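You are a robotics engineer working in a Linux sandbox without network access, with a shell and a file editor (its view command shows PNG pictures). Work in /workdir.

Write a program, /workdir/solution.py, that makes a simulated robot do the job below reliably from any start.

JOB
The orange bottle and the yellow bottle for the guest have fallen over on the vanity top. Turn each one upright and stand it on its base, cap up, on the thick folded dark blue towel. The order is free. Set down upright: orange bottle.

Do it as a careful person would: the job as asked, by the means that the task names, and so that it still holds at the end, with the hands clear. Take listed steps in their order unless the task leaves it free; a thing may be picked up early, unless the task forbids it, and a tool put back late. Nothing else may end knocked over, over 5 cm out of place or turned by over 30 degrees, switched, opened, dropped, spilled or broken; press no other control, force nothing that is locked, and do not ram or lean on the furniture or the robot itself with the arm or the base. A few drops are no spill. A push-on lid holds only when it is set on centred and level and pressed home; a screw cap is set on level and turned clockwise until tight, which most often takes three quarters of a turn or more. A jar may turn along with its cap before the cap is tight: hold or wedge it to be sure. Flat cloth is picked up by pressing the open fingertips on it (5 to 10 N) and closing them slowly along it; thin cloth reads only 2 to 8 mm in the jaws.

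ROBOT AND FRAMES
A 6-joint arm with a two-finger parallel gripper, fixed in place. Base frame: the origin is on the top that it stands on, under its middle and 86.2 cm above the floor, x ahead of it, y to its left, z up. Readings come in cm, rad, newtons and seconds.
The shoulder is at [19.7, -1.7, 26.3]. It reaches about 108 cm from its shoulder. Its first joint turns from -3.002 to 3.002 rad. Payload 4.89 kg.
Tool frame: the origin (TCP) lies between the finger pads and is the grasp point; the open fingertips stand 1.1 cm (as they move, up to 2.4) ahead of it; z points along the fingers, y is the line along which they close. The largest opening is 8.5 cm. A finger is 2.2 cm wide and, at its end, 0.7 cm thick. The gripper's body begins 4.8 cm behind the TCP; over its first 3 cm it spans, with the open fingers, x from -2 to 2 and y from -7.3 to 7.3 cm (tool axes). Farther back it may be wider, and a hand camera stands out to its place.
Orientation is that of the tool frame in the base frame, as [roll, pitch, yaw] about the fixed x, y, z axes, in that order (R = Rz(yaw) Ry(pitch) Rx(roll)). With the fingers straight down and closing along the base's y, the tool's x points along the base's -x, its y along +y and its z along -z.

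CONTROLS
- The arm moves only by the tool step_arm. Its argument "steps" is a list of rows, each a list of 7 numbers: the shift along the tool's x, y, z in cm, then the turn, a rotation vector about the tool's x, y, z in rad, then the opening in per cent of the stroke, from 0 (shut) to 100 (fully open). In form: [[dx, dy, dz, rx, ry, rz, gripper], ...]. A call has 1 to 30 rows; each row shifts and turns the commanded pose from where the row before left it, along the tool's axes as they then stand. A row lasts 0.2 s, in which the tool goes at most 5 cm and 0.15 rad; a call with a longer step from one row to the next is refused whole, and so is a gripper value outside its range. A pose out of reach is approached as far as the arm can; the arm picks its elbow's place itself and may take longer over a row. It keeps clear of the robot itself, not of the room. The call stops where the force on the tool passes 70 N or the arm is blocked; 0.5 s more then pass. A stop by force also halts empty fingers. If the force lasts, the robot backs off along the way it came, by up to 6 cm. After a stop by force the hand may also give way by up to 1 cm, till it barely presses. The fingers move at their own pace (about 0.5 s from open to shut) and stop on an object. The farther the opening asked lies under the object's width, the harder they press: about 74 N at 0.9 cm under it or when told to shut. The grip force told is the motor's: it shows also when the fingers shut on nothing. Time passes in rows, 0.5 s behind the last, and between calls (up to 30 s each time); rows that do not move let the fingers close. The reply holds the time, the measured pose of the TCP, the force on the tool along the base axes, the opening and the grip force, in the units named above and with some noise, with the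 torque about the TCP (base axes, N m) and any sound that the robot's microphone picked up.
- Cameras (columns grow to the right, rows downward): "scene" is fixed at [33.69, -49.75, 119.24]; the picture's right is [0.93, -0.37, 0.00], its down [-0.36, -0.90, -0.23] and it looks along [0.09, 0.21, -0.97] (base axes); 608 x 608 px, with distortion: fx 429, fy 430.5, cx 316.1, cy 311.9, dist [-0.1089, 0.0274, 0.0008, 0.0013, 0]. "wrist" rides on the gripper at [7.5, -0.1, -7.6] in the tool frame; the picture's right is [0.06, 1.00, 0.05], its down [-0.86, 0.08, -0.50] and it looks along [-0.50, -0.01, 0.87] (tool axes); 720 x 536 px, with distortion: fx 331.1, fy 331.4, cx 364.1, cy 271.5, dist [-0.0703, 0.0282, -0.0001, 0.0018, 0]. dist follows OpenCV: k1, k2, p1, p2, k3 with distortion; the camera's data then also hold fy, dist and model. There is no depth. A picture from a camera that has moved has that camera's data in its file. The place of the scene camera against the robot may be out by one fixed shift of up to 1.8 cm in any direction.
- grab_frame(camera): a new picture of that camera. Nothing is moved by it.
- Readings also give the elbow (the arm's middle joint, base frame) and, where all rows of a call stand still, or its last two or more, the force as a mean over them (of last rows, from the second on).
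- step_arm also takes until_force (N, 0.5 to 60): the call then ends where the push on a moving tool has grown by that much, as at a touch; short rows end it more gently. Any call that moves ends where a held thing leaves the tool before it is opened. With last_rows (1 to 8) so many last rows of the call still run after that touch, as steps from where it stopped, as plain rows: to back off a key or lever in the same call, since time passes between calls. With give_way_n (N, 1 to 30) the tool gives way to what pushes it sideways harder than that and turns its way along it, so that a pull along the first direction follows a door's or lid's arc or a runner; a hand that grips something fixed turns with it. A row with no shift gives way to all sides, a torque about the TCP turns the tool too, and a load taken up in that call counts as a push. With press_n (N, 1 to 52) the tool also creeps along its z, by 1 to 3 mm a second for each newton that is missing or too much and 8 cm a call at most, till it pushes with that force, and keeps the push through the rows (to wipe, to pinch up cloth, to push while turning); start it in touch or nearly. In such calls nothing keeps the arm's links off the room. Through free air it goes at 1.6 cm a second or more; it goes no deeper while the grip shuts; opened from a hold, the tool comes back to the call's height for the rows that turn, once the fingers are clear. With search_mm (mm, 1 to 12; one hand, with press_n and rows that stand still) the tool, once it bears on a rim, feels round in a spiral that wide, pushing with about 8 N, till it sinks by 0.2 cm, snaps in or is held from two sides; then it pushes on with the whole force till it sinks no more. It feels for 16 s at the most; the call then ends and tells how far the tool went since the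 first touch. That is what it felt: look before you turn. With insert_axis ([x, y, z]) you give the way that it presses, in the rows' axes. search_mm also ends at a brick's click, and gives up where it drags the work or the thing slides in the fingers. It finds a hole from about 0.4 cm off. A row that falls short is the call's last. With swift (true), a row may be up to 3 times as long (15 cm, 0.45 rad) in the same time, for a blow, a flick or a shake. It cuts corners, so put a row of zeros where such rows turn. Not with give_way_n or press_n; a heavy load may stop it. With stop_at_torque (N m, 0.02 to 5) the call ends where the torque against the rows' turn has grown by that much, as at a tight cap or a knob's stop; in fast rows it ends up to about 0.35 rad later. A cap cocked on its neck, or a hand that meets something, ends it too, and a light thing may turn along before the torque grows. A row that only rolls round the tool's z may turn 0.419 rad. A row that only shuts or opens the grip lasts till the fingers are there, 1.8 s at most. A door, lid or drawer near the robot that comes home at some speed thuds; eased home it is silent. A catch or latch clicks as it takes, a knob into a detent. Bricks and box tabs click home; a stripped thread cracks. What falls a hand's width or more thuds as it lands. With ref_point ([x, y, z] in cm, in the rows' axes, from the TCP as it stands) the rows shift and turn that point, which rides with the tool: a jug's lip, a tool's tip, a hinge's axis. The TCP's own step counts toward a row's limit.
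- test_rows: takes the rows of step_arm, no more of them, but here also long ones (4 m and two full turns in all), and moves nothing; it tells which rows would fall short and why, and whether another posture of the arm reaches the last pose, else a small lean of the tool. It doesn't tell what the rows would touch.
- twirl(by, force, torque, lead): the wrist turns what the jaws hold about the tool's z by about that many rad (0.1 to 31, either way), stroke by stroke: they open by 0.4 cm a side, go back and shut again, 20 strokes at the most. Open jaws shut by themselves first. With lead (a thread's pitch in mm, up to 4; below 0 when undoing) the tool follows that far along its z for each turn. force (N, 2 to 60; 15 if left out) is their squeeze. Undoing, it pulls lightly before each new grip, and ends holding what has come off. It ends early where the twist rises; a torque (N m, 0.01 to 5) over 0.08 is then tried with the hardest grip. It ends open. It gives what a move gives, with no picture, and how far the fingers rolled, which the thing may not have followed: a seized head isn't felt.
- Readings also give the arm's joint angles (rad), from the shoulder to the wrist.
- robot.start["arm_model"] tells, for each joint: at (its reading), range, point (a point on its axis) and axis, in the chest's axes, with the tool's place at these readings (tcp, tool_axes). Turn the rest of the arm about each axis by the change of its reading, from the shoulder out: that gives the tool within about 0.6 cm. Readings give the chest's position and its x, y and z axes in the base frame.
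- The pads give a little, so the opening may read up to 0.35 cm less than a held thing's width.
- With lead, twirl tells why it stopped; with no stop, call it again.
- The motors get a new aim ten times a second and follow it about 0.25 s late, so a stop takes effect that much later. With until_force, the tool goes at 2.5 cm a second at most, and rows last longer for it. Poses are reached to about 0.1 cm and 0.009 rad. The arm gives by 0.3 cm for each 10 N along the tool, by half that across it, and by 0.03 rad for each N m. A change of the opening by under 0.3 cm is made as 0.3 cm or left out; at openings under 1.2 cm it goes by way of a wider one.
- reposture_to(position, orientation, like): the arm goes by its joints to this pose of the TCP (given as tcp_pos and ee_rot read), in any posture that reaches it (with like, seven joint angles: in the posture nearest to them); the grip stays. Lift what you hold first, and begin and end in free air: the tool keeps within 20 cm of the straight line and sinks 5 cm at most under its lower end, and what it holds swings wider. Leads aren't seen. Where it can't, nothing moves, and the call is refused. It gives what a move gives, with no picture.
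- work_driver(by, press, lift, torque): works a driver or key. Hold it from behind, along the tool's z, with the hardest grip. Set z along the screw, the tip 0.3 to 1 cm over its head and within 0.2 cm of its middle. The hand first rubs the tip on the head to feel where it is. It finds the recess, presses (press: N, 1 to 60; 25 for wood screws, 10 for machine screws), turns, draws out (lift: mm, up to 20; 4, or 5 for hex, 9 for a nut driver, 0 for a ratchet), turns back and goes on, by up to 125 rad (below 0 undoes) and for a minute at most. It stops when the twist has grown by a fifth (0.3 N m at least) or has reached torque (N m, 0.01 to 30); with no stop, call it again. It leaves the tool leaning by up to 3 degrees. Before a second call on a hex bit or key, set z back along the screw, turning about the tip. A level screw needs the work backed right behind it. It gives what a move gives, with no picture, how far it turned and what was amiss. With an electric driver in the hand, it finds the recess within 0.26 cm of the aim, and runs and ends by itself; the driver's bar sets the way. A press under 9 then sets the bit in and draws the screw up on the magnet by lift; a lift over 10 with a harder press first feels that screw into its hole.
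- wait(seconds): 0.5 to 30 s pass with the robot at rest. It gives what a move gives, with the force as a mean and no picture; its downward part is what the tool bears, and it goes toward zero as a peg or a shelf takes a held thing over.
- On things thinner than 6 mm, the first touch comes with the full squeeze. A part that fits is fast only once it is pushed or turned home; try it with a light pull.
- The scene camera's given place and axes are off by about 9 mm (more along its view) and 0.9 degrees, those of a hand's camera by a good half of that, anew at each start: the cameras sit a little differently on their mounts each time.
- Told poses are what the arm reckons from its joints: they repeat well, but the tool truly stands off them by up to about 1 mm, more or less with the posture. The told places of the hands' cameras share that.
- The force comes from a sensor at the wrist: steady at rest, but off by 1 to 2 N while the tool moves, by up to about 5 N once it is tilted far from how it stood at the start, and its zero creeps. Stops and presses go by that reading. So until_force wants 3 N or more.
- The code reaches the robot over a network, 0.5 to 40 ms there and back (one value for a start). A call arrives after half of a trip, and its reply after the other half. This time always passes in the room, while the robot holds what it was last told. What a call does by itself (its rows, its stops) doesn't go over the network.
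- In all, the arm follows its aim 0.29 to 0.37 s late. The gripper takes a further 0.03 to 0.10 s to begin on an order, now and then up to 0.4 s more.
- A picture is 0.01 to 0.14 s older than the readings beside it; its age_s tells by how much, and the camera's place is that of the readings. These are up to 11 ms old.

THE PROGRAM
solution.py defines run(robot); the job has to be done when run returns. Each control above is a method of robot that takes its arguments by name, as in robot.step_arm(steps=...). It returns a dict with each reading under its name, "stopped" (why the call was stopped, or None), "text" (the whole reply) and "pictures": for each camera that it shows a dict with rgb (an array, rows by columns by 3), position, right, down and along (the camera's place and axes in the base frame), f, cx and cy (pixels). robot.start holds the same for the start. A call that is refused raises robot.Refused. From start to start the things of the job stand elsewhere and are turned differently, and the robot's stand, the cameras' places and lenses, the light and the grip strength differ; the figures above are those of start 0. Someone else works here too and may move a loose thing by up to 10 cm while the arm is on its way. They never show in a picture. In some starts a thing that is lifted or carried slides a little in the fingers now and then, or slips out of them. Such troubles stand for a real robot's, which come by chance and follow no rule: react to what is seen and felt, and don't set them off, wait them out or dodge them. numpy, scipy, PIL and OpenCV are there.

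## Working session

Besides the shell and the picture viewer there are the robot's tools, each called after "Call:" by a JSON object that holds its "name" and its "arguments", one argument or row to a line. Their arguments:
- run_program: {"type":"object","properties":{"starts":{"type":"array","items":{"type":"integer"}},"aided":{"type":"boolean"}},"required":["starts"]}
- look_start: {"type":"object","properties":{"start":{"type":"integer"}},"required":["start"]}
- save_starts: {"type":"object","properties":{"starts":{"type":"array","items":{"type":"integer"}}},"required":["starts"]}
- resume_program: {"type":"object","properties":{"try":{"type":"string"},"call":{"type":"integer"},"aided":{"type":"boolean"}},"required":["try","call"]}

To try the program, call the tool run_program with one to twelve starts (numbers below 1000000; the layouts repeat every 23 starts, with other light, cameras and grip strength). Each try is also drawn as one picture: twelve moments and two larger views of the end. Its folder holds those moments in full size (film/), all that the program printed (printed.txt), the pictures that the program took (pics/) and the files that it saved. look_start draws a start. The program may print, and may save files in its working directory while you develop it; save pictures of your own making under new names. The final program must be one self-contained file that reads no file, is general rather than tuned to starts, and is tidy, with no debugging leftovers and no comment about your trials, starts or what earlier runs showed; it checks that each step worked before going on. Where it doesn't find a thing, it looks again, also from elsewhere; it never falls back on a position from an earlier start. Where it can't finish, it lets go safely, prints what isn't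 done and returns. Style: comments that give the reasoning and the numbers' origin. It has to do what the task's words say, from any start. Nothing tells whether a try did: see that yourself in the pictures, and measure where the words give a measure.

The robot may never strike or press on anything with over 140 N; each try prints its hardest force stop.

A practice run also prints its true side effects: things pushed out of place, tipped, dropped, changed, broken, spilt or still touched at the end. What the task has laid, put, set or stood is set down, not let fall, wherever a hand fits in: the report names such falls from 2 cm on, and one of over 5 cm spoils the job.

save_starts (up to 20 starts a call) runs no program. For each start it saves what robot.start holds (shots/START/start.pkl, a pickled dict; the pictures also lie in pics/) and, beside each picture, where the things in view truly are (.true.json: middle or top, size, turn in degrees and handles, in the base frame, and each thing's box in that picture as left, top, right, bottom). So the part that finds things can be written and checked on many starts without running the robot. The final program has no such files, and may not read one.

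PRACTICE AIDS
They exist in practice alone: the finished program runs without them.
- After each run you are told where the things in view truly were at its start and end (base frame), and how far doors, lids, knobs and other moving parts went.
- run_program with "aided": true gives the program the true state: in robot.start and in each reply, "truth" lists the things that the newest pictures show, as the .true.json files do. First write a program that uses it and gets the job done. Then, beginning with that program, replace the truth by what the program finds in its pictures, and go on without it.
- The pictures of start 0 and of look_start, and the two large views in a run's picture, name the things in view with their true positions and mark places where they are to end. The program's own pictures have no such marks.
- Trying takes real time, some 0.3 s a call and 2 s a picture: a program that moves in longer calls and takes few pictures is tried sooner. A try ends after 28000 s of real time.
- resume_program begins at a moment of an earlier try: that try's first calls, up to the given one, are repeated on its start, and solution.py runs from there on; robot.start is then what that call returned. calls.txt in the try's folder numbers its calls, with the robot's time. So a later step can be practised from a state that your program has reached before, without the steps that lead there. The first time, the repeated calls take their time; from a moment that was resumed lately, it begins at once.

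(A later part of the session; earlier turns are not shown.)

```bash
cd /workdir && cat build.sh && wc -l src/*.py
```

```text
#!/bin/bash
cd /workdir; if [ "$1" = final ]; then cat src/*.py > solution.py; else cat src/*.py dev/hook.py $2 > solution.py; fi; python -m py_compile solution.py
   163 src/a_geo.py
   259 src/b_view.py
   328 src/c_bottle.py
   257 src/d_room.py
   286 src/e_plan.py
    93 src/f_arm.py
   526 src/g_job.py
  1912 total
```

```bash
cd /workdir && cat src/a_geo.py src/b_view.py
```

```text
"""Stand the orange and the yellow bottle upright on the folded dark blue towel.

The hand camera surveys the vanity top. The survey pictures calibrate that
camera, give a height map of whatever stands about, and show the towel and the
bottles, whose outlines are fitted with a shape model. Each bottle, lying or
standing, is then gripped, turned upright, pressed into the soft towel to make
itself a seat, and let go. Every step is checked by grip, force or picture, and
a bottle that has moved, slipped or leans is looked for and taken again.

Lengths are in cm, angles in rad, forces in N; places are in the base frame.
"""
import contextlib
import copy
import itertools
from dataclasses import dataclass

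import cv2
import numpy as np
from scipy import ndimage
from scipy.interpolate import PchipInterpolator
from scipy.optimize import least_squares
from scipy.spatial import cKDTree
from scipy.spatial.distance import cdist
from scipy.spatial.transform import Rotation

UP = np.array([0.0, 0.0, 1.0])
DEG = np.pi / 180
OPEN = 8.5  # the gripper's largest opening


# ---------------------------------------------------------------- geometry

def unit(v):
    v = np.asarray(v, float)
    return v / np.maximum(np.linalg.norm(v, axis=-1, keepdims=True), 1e-12)


def level(v):
    """The horizontal part of a vector."""
    return np.asarray(v, float) * [1, 1, 0]


def heading(angle):
    return np.stack([np.cos(angle), np.sin(angle), np.zeros_like(angle)], axis=-1)


def turn(rotvec):
    return Rotation.from_rotvec(np.array(rotvec, float)).as_matrix()


def turn_vector(matrix):
    return Rotation.from_matrix(np.array(matrix)).as_rotvec()


def turn_between(a, b):
    """The smallest rotation vector that takes direction a to direction b."""
    axis = np.cross(a, b)
    return unit(axis) * np.arctan2(np.linalg.norm(axis), a @ b)


def axes_from(z, x_hint):
    z = unit(z)
    x = unit(x_hint - z * (z @ x_hint))
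    return np.column_stack([x, np.cross(z, x), z])


def grid_of(*ranges):
    return np.stack(np.meshgrid(*ranges, indexing="ij"), axis=-1).astype(float)


class Pose:
    """A place p and axes R (as columns), or an array of such."""

    def __init__(self, p, R):
        shape = np.broadcast_shapes(np.shape(p)[:-1], np.shape(R)[:-2])
        self.p = np.broadcast_to(np.asarray(p, float), shape + (3,))
        self.R = np.broadcast_to(np.asarray(R, float), shape + (3, 3))

    @staticmethod
    def join(poses):
        return Pose(np.concatenate([pose.p.reshape(-1, 3) for pose in poses]),
                    np.concatenate([pose.R.reshape(-1, 3, 3) for pose in poses]))

    def __len__(self):
        return len(self.p)

    def __getitem__(self, k):
        return Pose(self.p[k], self.R[k])

    def __matmul__(self, other):
        return Pose(self.p + (self.R @ other.p[..., None])[..., 0], self.R @ other.R)

    def inverse(self):
        back = np.swapaxes(self.R, -1, -2)
        return Pose(-(back @ self.p[..., None])[..., 0], back)

    def apply(self, points):
        return points @ np.swapaxes(self.R, -1, -2) + (self.p if self.p.ndim == 1 else self.p[:, None])

    def shifted(self, by):
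        return Pose(self.p + by, self.R)

    def backed(self, by):
        return self.shifted(-by * self.R[..., 2])

    def off(self, other):
        """Distance and angle to another pose."""
        return np.linalg.norm(other.p - self.p), np.linalg.norm(turn_vector(self.R.T @ other.R))


# -------------------------------------------------------------- kinematics

# Link sizes as robot.start["arm_model"] gives them.
HUB = np.array([6.0, 0.0, 26.3])  # where the first two joint axes cross
UPPER_ARM, FOREARM, WRIST_SIDE, WRIST_LINK, TOOL_LENGTH = 42.5, 39.2, 13.4, 10.0, 24.2
# The six moving joints' ranges from the same model, less a margin. The fifth
# is kept positive, so that the wrist never passes through its singular pose.
JOINT_LOW = np.array([-2.94, -1.63, 0.12, -1.12, 0.15, -3.03])
JOINT_HIGH = np.array([2.94, 1.93, 2.83, 4.73, 2.94, 3.03])


def joints_for(poses, spare=0.0):
    """Joint angles (elbow up) for each tool pose; NaN where a joint has not that much of its range to spare."""
    p, R = poses.p.reshape(-1, 3), poses.R.reshape(-1, 3, 3)
    x, y, z = R[:, :, 0], R[:, :, 1], R[:, :, 2]
    wrist = p - TOOL_LENGTH * z - HUB
    with np.errstate(invalid="ignore"):
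        q1 = np.arctan2(wrist[:, 1], wrist[:, 0]) - np.arcsin(WRIST_SIDE / np.hypot(wrist[:, 0], wrist[:, 1]))
        out = np.column_stack([np.cos(q1), np.sin(q1), 0 * q1])
        side = np.cross(UP, out)
        link = unit(np.cross(z, side))
        reach = ((wrist - WRIST_LINK * link) * out).sum(1)
        rise = wrist[:, 2] - WRIST_LINK * link[:, 2]
        bend = (reach ** 2 + rise ** 2 - UPPER_ARM ** 2 - FOREARM ** 2) / (2 * UPPER_ARM * FOREARM)
        q3 = np.arccos(np.minimum(bend, 1))
        q2 = np.arctan2(reach, rise) - np.arctan2(FOREARM * np.sin(q3), UPPER_ARM + FOREARM * np.cos(q3))
        q4 = q2 + q3 + np.arctan2(link[:, 2], (link * out).sum(1))
        q4 = (q4 + 1.33) % (2 * np.pi) - 1.33  # wrapped in the gap of that joint's range
        q5 = np.arccos((z * side).sum(1))
        q6 = np.arctan2((link * y).sum(1), -(link * x).sum(1))
        q = np.column_stack([q1, q2, q3, q4, q5, q6])
        q[~((q > JOINT_LOW + spare) & (q < JOINT_HIGH - spare)).all(1)] = np.nan
    return q


def skeleton(q):
    """For rows of joint angles: the arm's side axis, elbow, forearm end, wrist and tool axes."""
    q1, q2, q3, q4, q5, q6 = (q[:, k, None] for k in range(6))
    out = np.cos(q1) * [1, 0, 0] + np.sin(q1) * [0, 1, 0]
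    side = np.cross(UP, out)
    elbow = HUB + UPPER_ARM * (np.sin(q2) * out + np.cos(q2) * UP)
    cuff = elbow + FOREARM * (np.sin(q2 + q3) * out + np.cos(q2 + q3) * UP)
    link = np.cos(q4 - q2 - q3) * out + np.sin(q4 - q2 - q3) * UP
    wrist = cuff + WRIST_SIDE * side + WRIST_LINK * link
    z = np.sin(q5) * np.cross(side, link) + np.cos(q5) * side
    x = -np.cos(q6) * link - np.sin(q6) * np.cross(z, link)
    return side, elbow, cuff, wrist, np.stack([x, np.cross(z, x), z], axis=2)


def poses_at(q):
    _, _, _, wrist, R = skeleton(q)
    return Pose(wrist + TOOL_LENGTH * R[:, :, 2], R)


# ---------------------------------------------------------------- pictures

NEAREST = 2.0  # the hand camera shows nothing that is nearer


def finger_tip(width):
    """How far the fingertips stand ahead of the TCP: they swing from 2.4 (shut) to 1.1 (open)."""
    return 2.4 - 1.3 * (width / OPEN) ** 2


def finger_boxes(width):
    """Corners (low, high) of boxes round the +y finger in the tool frame, at an opening."""
    inner, tip = width / 2, finger_tip(width)
    return [((-1.1, inner, tip - 3.8), (1.1, inner + 0.9, tip)),
            ((-1.4, inner, tip - 5.9), (1.4, inner + 2.6, tip - 3.6)),
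            ((-2.0, 0.0, -8.0), (2.0, 6.3 + width / 8.5, -4.8))]


class View:
    """A picture freed of lens distortion, with its camera's pose and colour maps."""

    def __init__(self, picture, tool=None, width=None):
        rgb = np.ascontiguousarray(picture["rgb"], np.uint8)
        lens = np.array([[picture["f"], 0, picture["cx"]],
                         [0, picture.get("fy", picture["f"]), picture["cy"]], [0, 0, 1]], float)
        border = 20  # straightening the barrel distortion pushes the rim outward
        self.K = lens + [[0, 0, border], [0, 0, border], [0, 0, 0]]
        self.size = (rgb.shape[1] + 2 * border, rgb.shape[0] + 2 * border)
        dist = np.asarray(picture.get("dist", np.zeros(5)), float)
        mx, my = cv2.initUndistortRectifyMap(lens, dist, None, self.K, self.size, cv2.CV_32FC1)
        self.rgb = cv2.remap(rgb, mx, my, cv2.INTER_CUBIC, borderMode=cv2.BORDER_REPLICATE)
        self.framed = ((mx > 2) & (my > 2) & (mx < rgb.shape[1] - 3) & (my < rgb.shape[0] - 3)).astype(np.uint8)
        clear = self.framed.copy()
        self.told = Pose(picture["position"], axes_from(picture["along"], np.asarray(picture["right"], float)))
        self.pose = self.told
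        self.tool, self.width = tool, width
        if tool is not None:
            self._blank_fingers(clear)
        self.clear = clear > 0  # pixels that show the room
        self._maps = {}

    def _blank_fingers(self, clear):
        """The fingers are the dark, grey pixels near where the fingers must be."""
        near = np.zeros_like(clear)
        for (low, high), sign in itertools.product(finger_boxes(self.width), (1, -1)):
            corners = np.array(list(itertools.product(*zip(np.subtract(low, 0.7), np.add(high, 0.7)))))
            uv, depth = self.project(self.tool.apply(corners * [1, sign, 1]))
            cv2.fillConvexPoly(near, cv2.convexHull(uv[depth > 0.3].astype(np.int32)), 1)
        smooth = cv2.blur(self.rgb, (3, 3)).astype(int)
        grey = (np.ptp(smooth, axis=2) < 0.3 * smooth.max(2) + 8) & (smooth.max(2) < 110)
        fingers = cv2.morphologyEx(near * grey, cv2.MORPH_OPEN, np.ones((7, 7), np.uint8))  # not cords or shadows
        fingers = cv2.morphologyEx(fingers, cv2.MORPH_CLOSE, np.ones((31, 31), np.uint8))  # with the pads' light edges
        clear[cv2.dilate(fingers, np.ones((7, 7), np.uint8)) > 0] = 0

    def without(self, bottles, colour=None):
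        """This view, less what these bottles hide; what has the given colour is in front of them."""
        view = copy.copy(self)
        in_front = self.colour(colour) > 0 if colour else False
        for bottle in bottles:
            view.clear = view.clear & ((bottle.silhouette(self, 0.4) == 0) | in_front)
        return view

    def project(self, points):
        local = (points - self.pose.p) @ self.pose.R
        depth = local[..., 2]
        return local[..., :2] / np.maximum(depth, 0.3)[..., None] * self.K[[0, 1], [0, 1]] + self.K[:2, 2], depth

    def local_rays(self, uv):
        flat = (np.asarray(uv, float) - self.K[:2, 2]) / self.K[[0, 1], [0, 1]]
        return np.concatenate([flat, np.ones_like(flat[..., :1])], axis=-1)

    def rays_into_jaws(self):
        """Pixels strewn over the picture's middle, and points along their rays in the tool frame.

        Points behind a finger are put far away.
        """
        uv = grid_of(np.arange(-250, 250, 18) + self.K[0, 2], np.arange(0, self.size[1], 18)).reshape(-1, 2)
        uv += np.random.default_rng(0).uniform(0, 18, uv.shape)
        uv = uv[self.sample(self.framed, uv) > 0.99]
        depths = np.geomspace(NEAREST, 19, 48)
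        rays = (self.tool.inverse() @ self.pose).apply(self.local_rays(uv)[:, None] * depths[:, None])
        mirrored = np.where([False, True, False], np.abs(rays), rays)
        for low, high in finger_boxes(self.width):
            within = ((mirrored > np.subtract(low, [0.2, 0, 0.2])) & (mirrored < np.add(high, 0.2))).all(-1)
            rays[within.cumsum(1) > 0] = 99
        return uv, rays

    def at_height(self, uv, z):
        """Where the rays through these pixels meet the level z."""
        rays = self.local_rays(uv) @ self.pose.R.T
        return self.pose.p + rays * ((z - self.pose.p[2]) / np.minimum(rays[..., 2], -1e-3))[..., None]

    def sample(self, image, uv):
        """The image at these pixels, interpolated; zero outside the picture."""
        return ndimage.map_coordinates(image, [uv[..., 1], uv[..., 0]], order=1, output=np.float32)

    def shows(self, uv, depth):
        shown = self.sample(self.clear.view(np.uint8), uv) > 0.99
        if self.tool is not None and depth.size and depth.min() < 10:
            # The fingers hide neither what is on the camera's side of them nor the middle of their gap.
            x, y, z = np.moveaxis((self.tool.inverse() @ self.pose).apply(self.local_rays(uv) * depth[..., None]), -1, 0)
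            shown |= ((x > 2) | ((np.abs(y) < 1.2) & (z > -4))) & (depth < 10) & (self.sample(self.framed, uv) > 0.99)
        return shown & (depth > 1.5)

    def balanced(self):
        """The picture with the colour cast taken out; the white top comes to about 1."""
        if "balanced" not in self._maps:
            rgb = cv2.GaussianBlur(self.rgb.astype(np.float32), (0, 0), 0.8)
            some = rgb[::4, ::4][self.clear[::4, ::4]]
            some = some[(np.ptp(some, axis=1) < 0.3 * some.max(1)) & (some.max(1) < 250)]
            white = np.full(3, 160.0)
            if len(some) > 100:
                white = np.median(some[some.min(1) >= np.percentile(some.min(1), 75)], axis=0)
            self._maps["balanced"] = (rgb / np.maximum(white, 20)).astype(np.float32)
        return self._maps["balanced"]

    def colour(self, name):
        """Mask of the pixels that have one of HUES."""
        if name not in self._maps:
            hue, saturation, value = cv2.split(cv2.cvtColor(self.balanced(), cv2.COLOR_RGB2HSV))
            low, high = HUES[name]
            chroma = saturation * value * ((hue > low) & (hue < high) & (saturation > PALE))
            # A blurred edge lies where the colour has fallen to half, whatever is behind it.
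            mask = (chroma > 0.045) & (chroma > 0.5 * cv2.dilate(chroma, np.ones((5, 5), np.uint8)))
            mask = cv2.morphologyEx(mask.astype(np.uint8), cv2.MORPH_OPEN, np.ones((3, 3), np.uint8))
            count, patches = cv2.connectedComponents(mask)
            vivid = np.bincount(patches[(saturation > VIVID) & (chroma > 0.09) & (mask > 0)], minlength=count)
            self._maps[name] = (vivid > 0.1 * np.bincount(patches.ravel()))[patches].astype(np.uint8)
        return self._maps[name]

    def blueness(self):
        """The saturation of blue pixels, zero for all others."""
        hue, saturation, value = cv2.split(cv2.cvtColor(self.balanced(), cv2.COLOR_RGB2HSV))
        return saturation * ((hue > 205) & (hue < 240) & (value > 0.1))

    def whiteness(self):
        """Mask of the pixels that may be the bare top, lit or in shade."""
        _, saturation, value = cv2.split(cv2.cvtColor(self.balanced(), cv2.COLOR_RGB2HSV))
        return cv2.erode(((saturation < 0.2) & (value > 0.4)).astype(np.uint8), np.ones((3, 3), np.uint8))


# As measured in balanced pictures: the bottles' hues (degrees) and their least
# saturation, face on and at their rims, which mirror the white top.
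HUES = {"orange": (8, 37), "yellow": (40, 66)}
VIVID, PALE = 0.55, 0.25


def calibrate(views):
    """The small pose by which the hand camera sits off its told place.

    Rays to one feature from two survey poses meet only if the camera's seat is
    right, and the hand is turned differently for each picture.
    """
    sift, matcher = cv2.SIFT_create(1200, contrastThreshold=0.015), cv2.BFMatcher()
    found = []
    for view in views:
        inner = cv2.erode(view.clear.astype(np.uint8), np.ones((15, 15), np.uint8))
        found.append(sift.detectAndCompute(cv2.cvtColor(view.rgb, cv2.COLOR_RGB2GRAY), inner))

    def miss(seat, a, b, rays_a, rays_b):
        pose_a, pose_b = a.told @ seat, b.told @ seat
        base = unit(pose_b.p - pose_a.p)
        ra, rb = rays_a @ pose_a.R.T, rays_b @ pose_b.R.T
        na, nb = np.cross(base, ra), np.cross(base, rb)
        return a.K[0, 0] * (na * rb).sum(1) / np.sqrt((na ** 2).sum(1) + (nb ** 2).sum(1) + 1e-9)  # pixels

    def seat_of(x):
        return Pose(x[:3], turn(x[3:]))

    pairs = []
    for i, j in itertools.combinations(range(len(views)), 2):
        (keys_a, marks_a), (keys_b, marks_b) = found[i], found[j]
        if len(keys_a) < 10 or len(keys_b) < 10:
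            continue
        good = [m for m, n in matcher.knnMatch(marks_a, marks_b, k=2) if m.distance < 0.75 * n.distance]
        if len(good) >= 10:
            rays_a = unit(views[i].local_rays([keys_a[m.queryIdx].pt for m in good]))
            rays_b = unit(views[j].local_rays([keys_b[m.trainIdx].pt for m in good]))
            sane = np.abs(miss(seat_of(np.zeros(6)), views[i], views[j], rays_a, rays_b)) < 12
            pairs.append((views[i], views[j], rays_a[sane], rays_b[sane]))
    spread = np.array([0.4] * 3 + [0.5 * DEG] * 3)  # the told error of the camera's place and axes
    x = np.zeros(6)
    for softness in (2.0, 0.4):
        x = least_squares(lambda y: np.concatenate([miss(seat_of(y), *pair) for pair in pairs] + [0.3 * y / spread]),
                          x, x_scale=spread, loss="cauchy", f_scale=softness).x
    return seat_of(x)


def height_image(view, others):
    """Height at every second pixel (NaN if unsure), by sweeping level planes through neighbouring views."""
    half = np.array([[0.5, 0, -0.25], [0, 0.5, -0.25], [0, 0, 1]])
    size = (view.size[0] // 2, view.size[1] // 2)

    def small(v):
        rgb = cv2.resize(v.rgb, size, interpolation=cv2.INTER_AREA).astype(np.float32)
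        # Mostly the blue channel: it also parts yellow and orange from white.
        grey = rgb @ np.float32([0.2, 0.3, 0.5])
        return grey - grey.mean(), cv2.erode(cv2.resize(v.clear.astype(np.uint8), size), np.ones((9, 9), np.uint8))

    def mean(image):
        return cv2.blur(image, (7, 7))

    def plane_to_image(v, z):
        return half @ v.K @ v.pose.R.T @ np.column_stack([[1, 0, 0], [0, 1, 0], z * UP - v.pose.p])

    heights = np.arange(-4.0, 32.0, 0.75)
    own, own_clear = small(view)
    own_mean = mean(own)
    own_var = mean(own * own) - own_mean ** 2
    smalls = [small(other) for other in others]
    score = np.zeros((len(heights),) + own.shape, np.float32)
    for k, z in enumerate(heights):
        back = np.linalg.inv(plane_to_image(view, z))
        total, count = np.zeros_like(own), np.zeros_like(own)
        for other, (image, clear) in zip(others, smalls):
            warp = plane_to_image(other, z) @ back
            moved = cv2.warpPerspective(image, warp, size, flags=cv2.INTER_LINEAR | cv2.WARP_INVERSE_MAP)
            seen = cv2.warpPerspective(clear, warp, size, flags=cv2.INTER_NEAREST | cv2.WARP_INVERSE_MAP)
            moved_mean = mean(moved)
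            spread = np.sqrt((own_var + 1) * (np.maximum(mean(moved * moved) - moved_mean ** 2, 0) + 1))
            total += seen * np.maximum((mean(own * moved) - own_mean * moved_mean) / spread, 0)
            count += seen
        score[k] = total / np.maximum(count, 2)  # one neighbour alone is no proof
    best = score.argmax(0)
    peak = score.max(0)
    rival = np.where(np.abs(np.arange(len(heights))[:, None, None] - best) > 4, score, 0).max(0)
    sure = (own_clear > 0) & (peak > 0.7) & (peak - rival > 0.12) & (best > 0) & (best < len(heights) - 1)
    # True surfaces give connected patches of like height; false matches give specks.
    patches = np.where(sure, best, -9).astype(np.int16)
    cv2.filterSpeckles(patches, -9, 25, 1)
    v, u = np.nonzero(patches >= 0)
    k = best[v, u]
    below, at, above = score[k - 1, v, u], score[k, v, u], score[k + 1, v, u]
    z = np.full(own.shape, np.nan)
    z[v, u] = heights[k] + 0.75 * (above - below) / (2 * (2 * at - above - below) + 1e-6)
    return z


def surface_points(views):
    """Points on the things in view, kept where other views agree rather than see through them."""
    images = []
    for view in views:
        others = sorted((v for v in views if v is not view), key=lambda v: np.linalg.norm(v.pose.p - view.pose.p))
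        images.append(height_image(view, others[:4]))
    kept = []
    for view, image in zip(views, images):
        v, u = np.nonzero(np.isfinite(image))
        points = view.at_height(np.column_stack([u, v]) * 2 + 0.5, image[v, u])
        votes = np.zeros(len(points))
        for other, other_image in zip(views, images):
            if other is not view:
                uv = (other.project(points)[0] - 0.5) / 2
                z = ndimage.map_coordinates(other_image, [uv[:, 1], uv[:, 0]], order=0, cval=np.nan)
                votes += np.abs(z - points[:, 2]) < 1.0
                votes -= 0.7 * (z < points[:, 2] - 4)
        kept.append(points[votes >= 1])
    return np.concatenate(kept)
```

```bash
cd /workdir && cat src/d_room.py
```

```text
# -------------------------------------------------------------------- room

def find_vanity(scene):
    """The vanity's frame (origin on the front edge, y toward the mirror) and the side to which its top runs on.

    The front edge is a long straight step in brightness that has the robot just
    behind it, white top on that side, and plain darker floor on the other.
    """
    grey = np.log(np.maximum(scene.balanced().min(2), 0.1))
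    slopes = [cv2.Sobel(cv2.blur(grey, (3, 3)), cv2.CV_32F, 1 - k, k, scale=1 / 8) for k in (0, 1)]
    white = ((grey > -0.45) & scene.clear).view(np.uint8)
    plain = ((cv2.dilate(np.hypot(*slopes), np.ones((15, 15))) < 0.06) & (grey < -0.2) & scene.clear).view(np.uint8)
    offsets = np.arange(-35, 0, 0.25)
    lines = grid_of(np.arange(20, 115, 1.5), offsets, [0])[:, :, 0]  # nearer than 20, the robot hides the edge
    strip = grid_of(np.arange(30, 105, 3), np.arange(2, 35, 3), [0]).reshape(-1, 3)
    best = -1, None, None
    for angle, side in itertools.product(np.arange(0, 360, 0.5) * DEG, (1, -1)):
        frame = Pose(level(HUB), turn(UP * angle))
        uv, _ = scene.project(frame.apply(lines * [side, 1, 1]))
        along = side * unit(uv[-1] - uv[0])
        gx, gy = (scene.sample(slope, uv) for slope in slopes)
        rise, askew = gx * along[:, 1] - gy * along[:, 0], np.abs(gx * along[:, 0] + gy * along[:, 1])
        hits = ndimage.minimum_filter1d(np.clip(rise - 6 * askew, 0, 0.02), 2, axis=0).sum(0)
        frame = frame.shifted(frame.R[:, 1] * offsets[hits.argmax()])
        behind, before = (scene.project(frame.apply(strip * [side, way, 1]))[0] for way in (1, -1))
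        floor = (scene.sample(plain, before).sum() + 5) / (scene.sample(scene.clear.view(np.uint8), before).sum() + 10)
        score = hits.max() * scene.sample(white, behind).mean() * (0.3 + floor)
        if score > best[0]:
            best = score, frame, side
    return best[1:]


class Towel:
    """The folded towel: pose (origin in the middle of its top, x along it), half sizes and its blue's saturation."""

    THICKNESS = 5.5  # as measured by touch; a bottle sinks in by about half of that

    def __init__(self, pose, half, blue):
        self.pose, self.half, self.blue = pose, np.asarray(half), blue

    def inside(self, points):
        """How far these points are inside the towel's rim, seen from above."""
        return (self.half - np.abs(self.pose.inverse().apply(points)[..., :2])).min(-1)

    def covers(self, other):
        """Whether another outline lies within this one, but for the tips of its corners."""
        points = other.pose.apply(grid_of(*np.outer(other.half, np.linspace(-1, 1, 11)), [0]).reshape(-1, 3))
        return (self.inside(points) > -1.5).mean() > 0.85


def from_above(views, cells, measure):
    """What measure(view) shows at these cells, going mostly by the views from right above them."""
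    total, weight = np.zeros(cells.shape[:2]), np.full(cells.shape[:2], 1e-30)
    for view in views:
        uv, depth = view.project(cells)
        steep = view.shows(uv, depth) * unit(view.pose.p - cells)[..., 2] ** 20
        total += steep * view.sample(measure(view), uv)
        weight += steep
    return (total / weight).astype(np.float32)


def find_towel(views, cells):
    """The towel among these 0.5 cm cells at half its height, or None: the only broad patch of deep blue.

    The brush is narrow, and the face cloth is paler and cut up by white stripes.
    """
    blue = from_above(views, cells, View.blueness)
    broad = cv2.erode(cv2.blur(blue, (5, 5)), cv2.getStructuringElement(cv2.MORPH_ELLIPSE, (15, 15)), borderValue=0)
    core = np.unravel_index(broad.argmax(), broad.shape)
    if broad[core] < 0.4:
        return None
    patches, _ = ndimage.label(ndimage.binary_opening(blue > 0.8 * broad[core], np.ones((7, 7))))
    towel = cells[patches == patches[core]]
    middle, size, angle = cv2.minAreaRect(towel[:, :2].astype(np.float32))
    if size[0] < size[1]:
        size, angle = size[::-1], angle + 90
    if not (14 < size[0] < 31 and 12 < size[1] < 22):  # it measures about 24 by 17, less what the robot's plate hides
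        return None
    top = Pose([*middle, towel[0, 2] + Towel.THICKNESS / 2], turn(UP * angle * DEG))
    return Towel(top, np.array(size) / 2, broad[core])


def hand_balls(camera, width):
    """Balls (x, y, z, radius) that fill the hand and its camera, in the tool frame: fingers, palm, the rest."""
    inner, tip = width / 2, finger_tip(width)
    balls = [(x, sign * (inner + 0.45), tip - back, 0.5)
             for x in (-0.6, 0.6) for sign in (1, -1) for back in (0.45, 2.2)]
    balls += [(0, sign * (inner + 1.3), tip - 4.8, 1.4) for sign in (1, -1)]
    balls += [(0, y * (4.3 + width / 8.5), -6.6, 2.1) for y in (-1, -0.5, 0, 0.5, 1)]
    balls += [(0, 0, z, 4.0) for z in (-10.3, -14.0)]
    balls += [(-4.4, y, z, 1.5) for y in (-0.8, 0.8) for z in (-9.6, -11.6)]  # the cable box
    body = camera.backed(2.2).p
    return np.array(balls + [(*body, 2.2), (5.2, 0, body[2] - 0.5, 1.8)])


FINGER_BALLS, PALM_BALLS = 10, 5


def placed(poses, balls):
    """Balls given in a frame, as they stand at each of these poses of that frame."""
    centres = poses.apply(balls[:, :3])
    return np.concatenate([centres, np.broadcast_to(balls[:, 3:], centres[..., :1].shape)], axis=-1)


def arm_balls(q):
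    """Balls that fill the arm at rows of joint angles: shoulder and upper arm, elbow and forearm, wrist."""
    side, elbow, cuff, wrist, R = skeleton(q)
    knuckle = cuff + WRIST_SIDE * side

    def chain(a, b, count, radius):
        centres = np.linspace(a, b, count, axis=1)
        return np.concatenate([centres, np.full_like(centres[..., :1], radius)], axis=2)

    upper = [chain(HUB + 0 * side, HUB + 14.5 * side, 3, 6.3), chain(HUB + 13.8 * side, elbow + 13.8 * side, 8, 5.3)]
    fore = [chain(elbow + 14.5 * side, elbow + 2 * side, 3, 6.3), chain(elbow, cuff, 9, 4.0)]
    hand = [chain(cuff - side, knuckle, 4, 4.4), chain(knuckle - 0.25 * (wrist - knuckle), wrist, 4, 4.4),
            chain(wrist - 2.5 * R[:, :, 2], wrist + 7 * R[:, :, 2], 3, 4.4)]
    return [np.concatenate(part, axis=1) for part in (upper, fore, hand)]


def ball_gaps(a, b):
    """For each row, the smallest gap between two sets of balls."""
    square = (a[..., :3] ** 2).sum(-1)[..., None] + (b[..., :3] ** 2).sum(-1)[..., None, :]
    square = square - 2 * a[..., :3] @ np.swapaxes(b[..., :3], -1, -2)
    return (np.sqrt(np.maximum(square, 0)) - a[..., 3, None] - b[..., None, :, 3]).min((-1, -2))


def box_gaps(balls, low, high):
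    """For each row, the smallest gap between a set of balls and a box."""
    beyond = np.maximum(np.subtract(low, balls[..., :3]), balls[..., :3] - high)
    return (np.linalg.norm(np.maximum(beyond, 0), axis=-1) + np.minimum(beyond.max(-1), 0) - balls[..., 3]).min(-1)


def tightness(gap, wanted):
    """0 with the wanted gap, 1 at a touch, and steeply more for an overlap."""
    return np.maximum(1 - gap / wanted, 0) ** 2 + 8 * np.maximum(-gap, 0)


class Room:
    """What is known of the vanity and the things on it."""

    MIRROR = 55.0  # the mirror cabinet begins no nearer than this behind the front edge
    # The robot's own stand, as boxes: the plate, the pole on it with the berth that the arm gives it, the arm's foot.
    STAND = [((-12.5, -21.3, 0), (15.3, 14, 10)), ((-12, -21, 0), (-4, -13.4, 150)), ((0, -6, 0), (12, 6, 22))]

    def __init__(self, scene, camera):
        self.vanity, self.side = find_vanity(scene)
        self.camera = camera
        self.table = 0.0
        self.towel = None
        self.bottles = {}
        self.points = np.zeros((0, 3))
        self.dents = []  # where the first bottle has been stood on the towel
        self.field = None  # for each 1 cm cell, the distance to the nearest thing
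        self.bare = np.zeros((0, 4))  # places on the bare top, each with its distance to the nearest thing or edge

    def at(self, points):
        """Places given as: along the top away from the robot, behind the front edge, above the base."""
        return self.vanity.apply(np.asarray(points, float) * [self.side, 1, 1])

    def local(self, points):
        return self.vanity.inverse().apply(points) * [self.side, 1, 1]

    def on_top(self, bottle):
        """Whether a bottle stands or lies on the hard top."""
        return bottle.middle[2] - self.table < (0.5 if bottle.lean < 45 * DEG else 0.2) * bottle.length + 1.2

    def sights_of(self, bottle, views):
        """The views nearest to a bottle, less what the other bottle hides of it."""
        def distance(thing, view):
            return np.linalg.norm(level(thing.middle - view.pose.p))

        return [view.without([other for other in self.bottles.values()
                              if other.shape is not bottle.shape and distance(other, view) < distance(bottle, view)])
                for view in nearest_views(views, bottle.middle, 4)]

    def take_in(self, points):
        """Part a survey's surface points into the top and what stands on it."""
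        low = points[np.abs(points[:, 2]) < 2.5, 2]
        if len(low):
            self.table = np.percentile(low, 25)  # the rest are on the face cloth and the cords
        points = points[points[:, 2] > self.table + 2]
        self.points = points[cKDTree(points).query_ball_point(points, 2.5, return_length=True) > 100]  # not stray matches

    def map(self):
        """Take the surface points that are neither towel nor bottle for the tops of things to keep clear of."""
        points = self.points
        if self.towel:
            points = points[(self.towel.inside(points) < -2) | (points[:, 2] > self.towel.pose.p[2] + 2.5)]
        for bottle in self.bottles.values():
            balls = placed(bottle.pose, bottle.balls())
            points = points[(cdist(points, balls[:, :3]) - balls[:, 3]).min(1) > 2.5]
        self.points = points
        self.corner, shape = np.array([-20, -10, 0]), (160, 80, 45)
        cells = np.round(self.local(points) - self.corner).astype(int)
        cells = cells[((cells >= 0) & (cells < shape)).all(1)]
        self.tops = np.full(shape[:2], -1)
        np.maximum.at(self.tops, tuple(cells[:, :2].T), cells[:, 2])
        self.field = ndimage.distance_transform_edt(np.arange(shape[2]) > self.tops[..., None])

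    def map_bare(self, views, cells):
        """Note which of these 0.5 cm cells on the top are bare, or will be once a bottle is lifted off them."""
        bare = from_above(views, cells, View.whiteness) > 0.6
        hidden = np.zeros_like(bare)
        for bottle in self.bottles.values():
            balls = placed(bottle.pose, bottle.balls())
            if self.on_top(bottle):
                hidden |= (np.linalg.norm(cells[..., None, :2] - balls[:, :2], axis=-1) - balls[:, 3]).min(-1) < 2
        # Under a bottle and in its shadow, the top is taken to be as it is next to that.
        bare = bare[tuple(ndimage.distance_transform_edt(hidden, return_indices=True)[1])]
        bare &= self.local(cells)[..., 1] > 2
        free = 0.5 * ndimage.distance_transform_edt(np.pad(bare, 1))[1:-1, 1:-1]
        spots = np.dstack([cells, free])[::4, ::4].reshape(-1, 4)
        elsewhere = cdist(self.bare[:, :3], spots[:, :3]).min(1) > 2
        self.bare = np.concatenate([self.bare[elsewhere], spots[spots[:, 3] > 4]])

    def within_bare(self, points):
        """How far these points are inside the bare top, seen from above."""
        return (self.bare[:, 3] - cdist(points[:, :2], self.bare[:, :2])).max(1, initial=-np.inf)

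    def thing_gaps(self, balls):
        if self.field is None:  # unseen so far: anything may stand there, up to the height of a spray bottle
            return (balls[..., 2] - balls[..., 3]).min(-1) - 28
        cells = np.moveaxis(self.local(balls[..., :3]) - self.corner, -1, 0)
        return (ndimage.map_coordinates(self.field, cells, order=1, cval=20) - balls[..., 3]).min(-1)

    def crowding(self, q, width, bottle=None, hold=None):
        """How tight it is for the arm at rows of joint angles.

        The hand may touch the given bottle. With hold (the tool's pose in the bottle's frame) it carries it.
        """
        tools = poses_at(q)
        upper, fore, wrist = arm_balls(q)
        hand = placed(tools, hand_balls(self.camera, width))
        ends = hand
        if hold is not None:
            ends = np.concatenate([hand, placed(tools @ hold.inverse(), bottle.balls())], axis=1)
        moving = np.concatenate([ends, wrist, fore], axis=1)
        solid = np.concatenate([ends[:, FINGER_BALLS:], wrist], axis=1)
        local, radii = self.local(moving[..., :3]), moving[..., 3]
        gaps = [(self.thing_gaps(moving), 4.0),
                ((solid[..., 2] - solid[..., 3]).min(1) - self.table, 2.5),
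                ((self.MIRROR - local[..., 1] - radii).min(1) + 2, 4.0),
                ((local[..., 0] - radii).min(1) + 22, 4.0),  # a side wall may stand right behind the robot
                (np.min([box_gaps(moving, *box) for box in self.STAND], axis=0), 2.0),
                (ball_gaps(np.concatenate([ends, wrist], axis=1), upper), 3.0),
                (ball_gaps(ends, fore), 1.5)]
        for other in self.bottles.values():
            if bottle is None or other.shape is not bottle.shape:
                whole = np.concatenate([moving, upper], axis=1)
                gaps.append((ball_gaps(whole, placed(other.pose, other.balls())) - 0.5, 3.5))
        if self.towel:
            parts = np.concatenate([self.towel.pose.inverse().apply(moving[..., :3]), moving[..., 3:]], axis=2)
            gaps.append((box_gaps(parts, [*-self.towel.half, -20], [*self.towel.half, 0]), 5.5))
        return sum(tightness(*gap) for gap in gaps)
```

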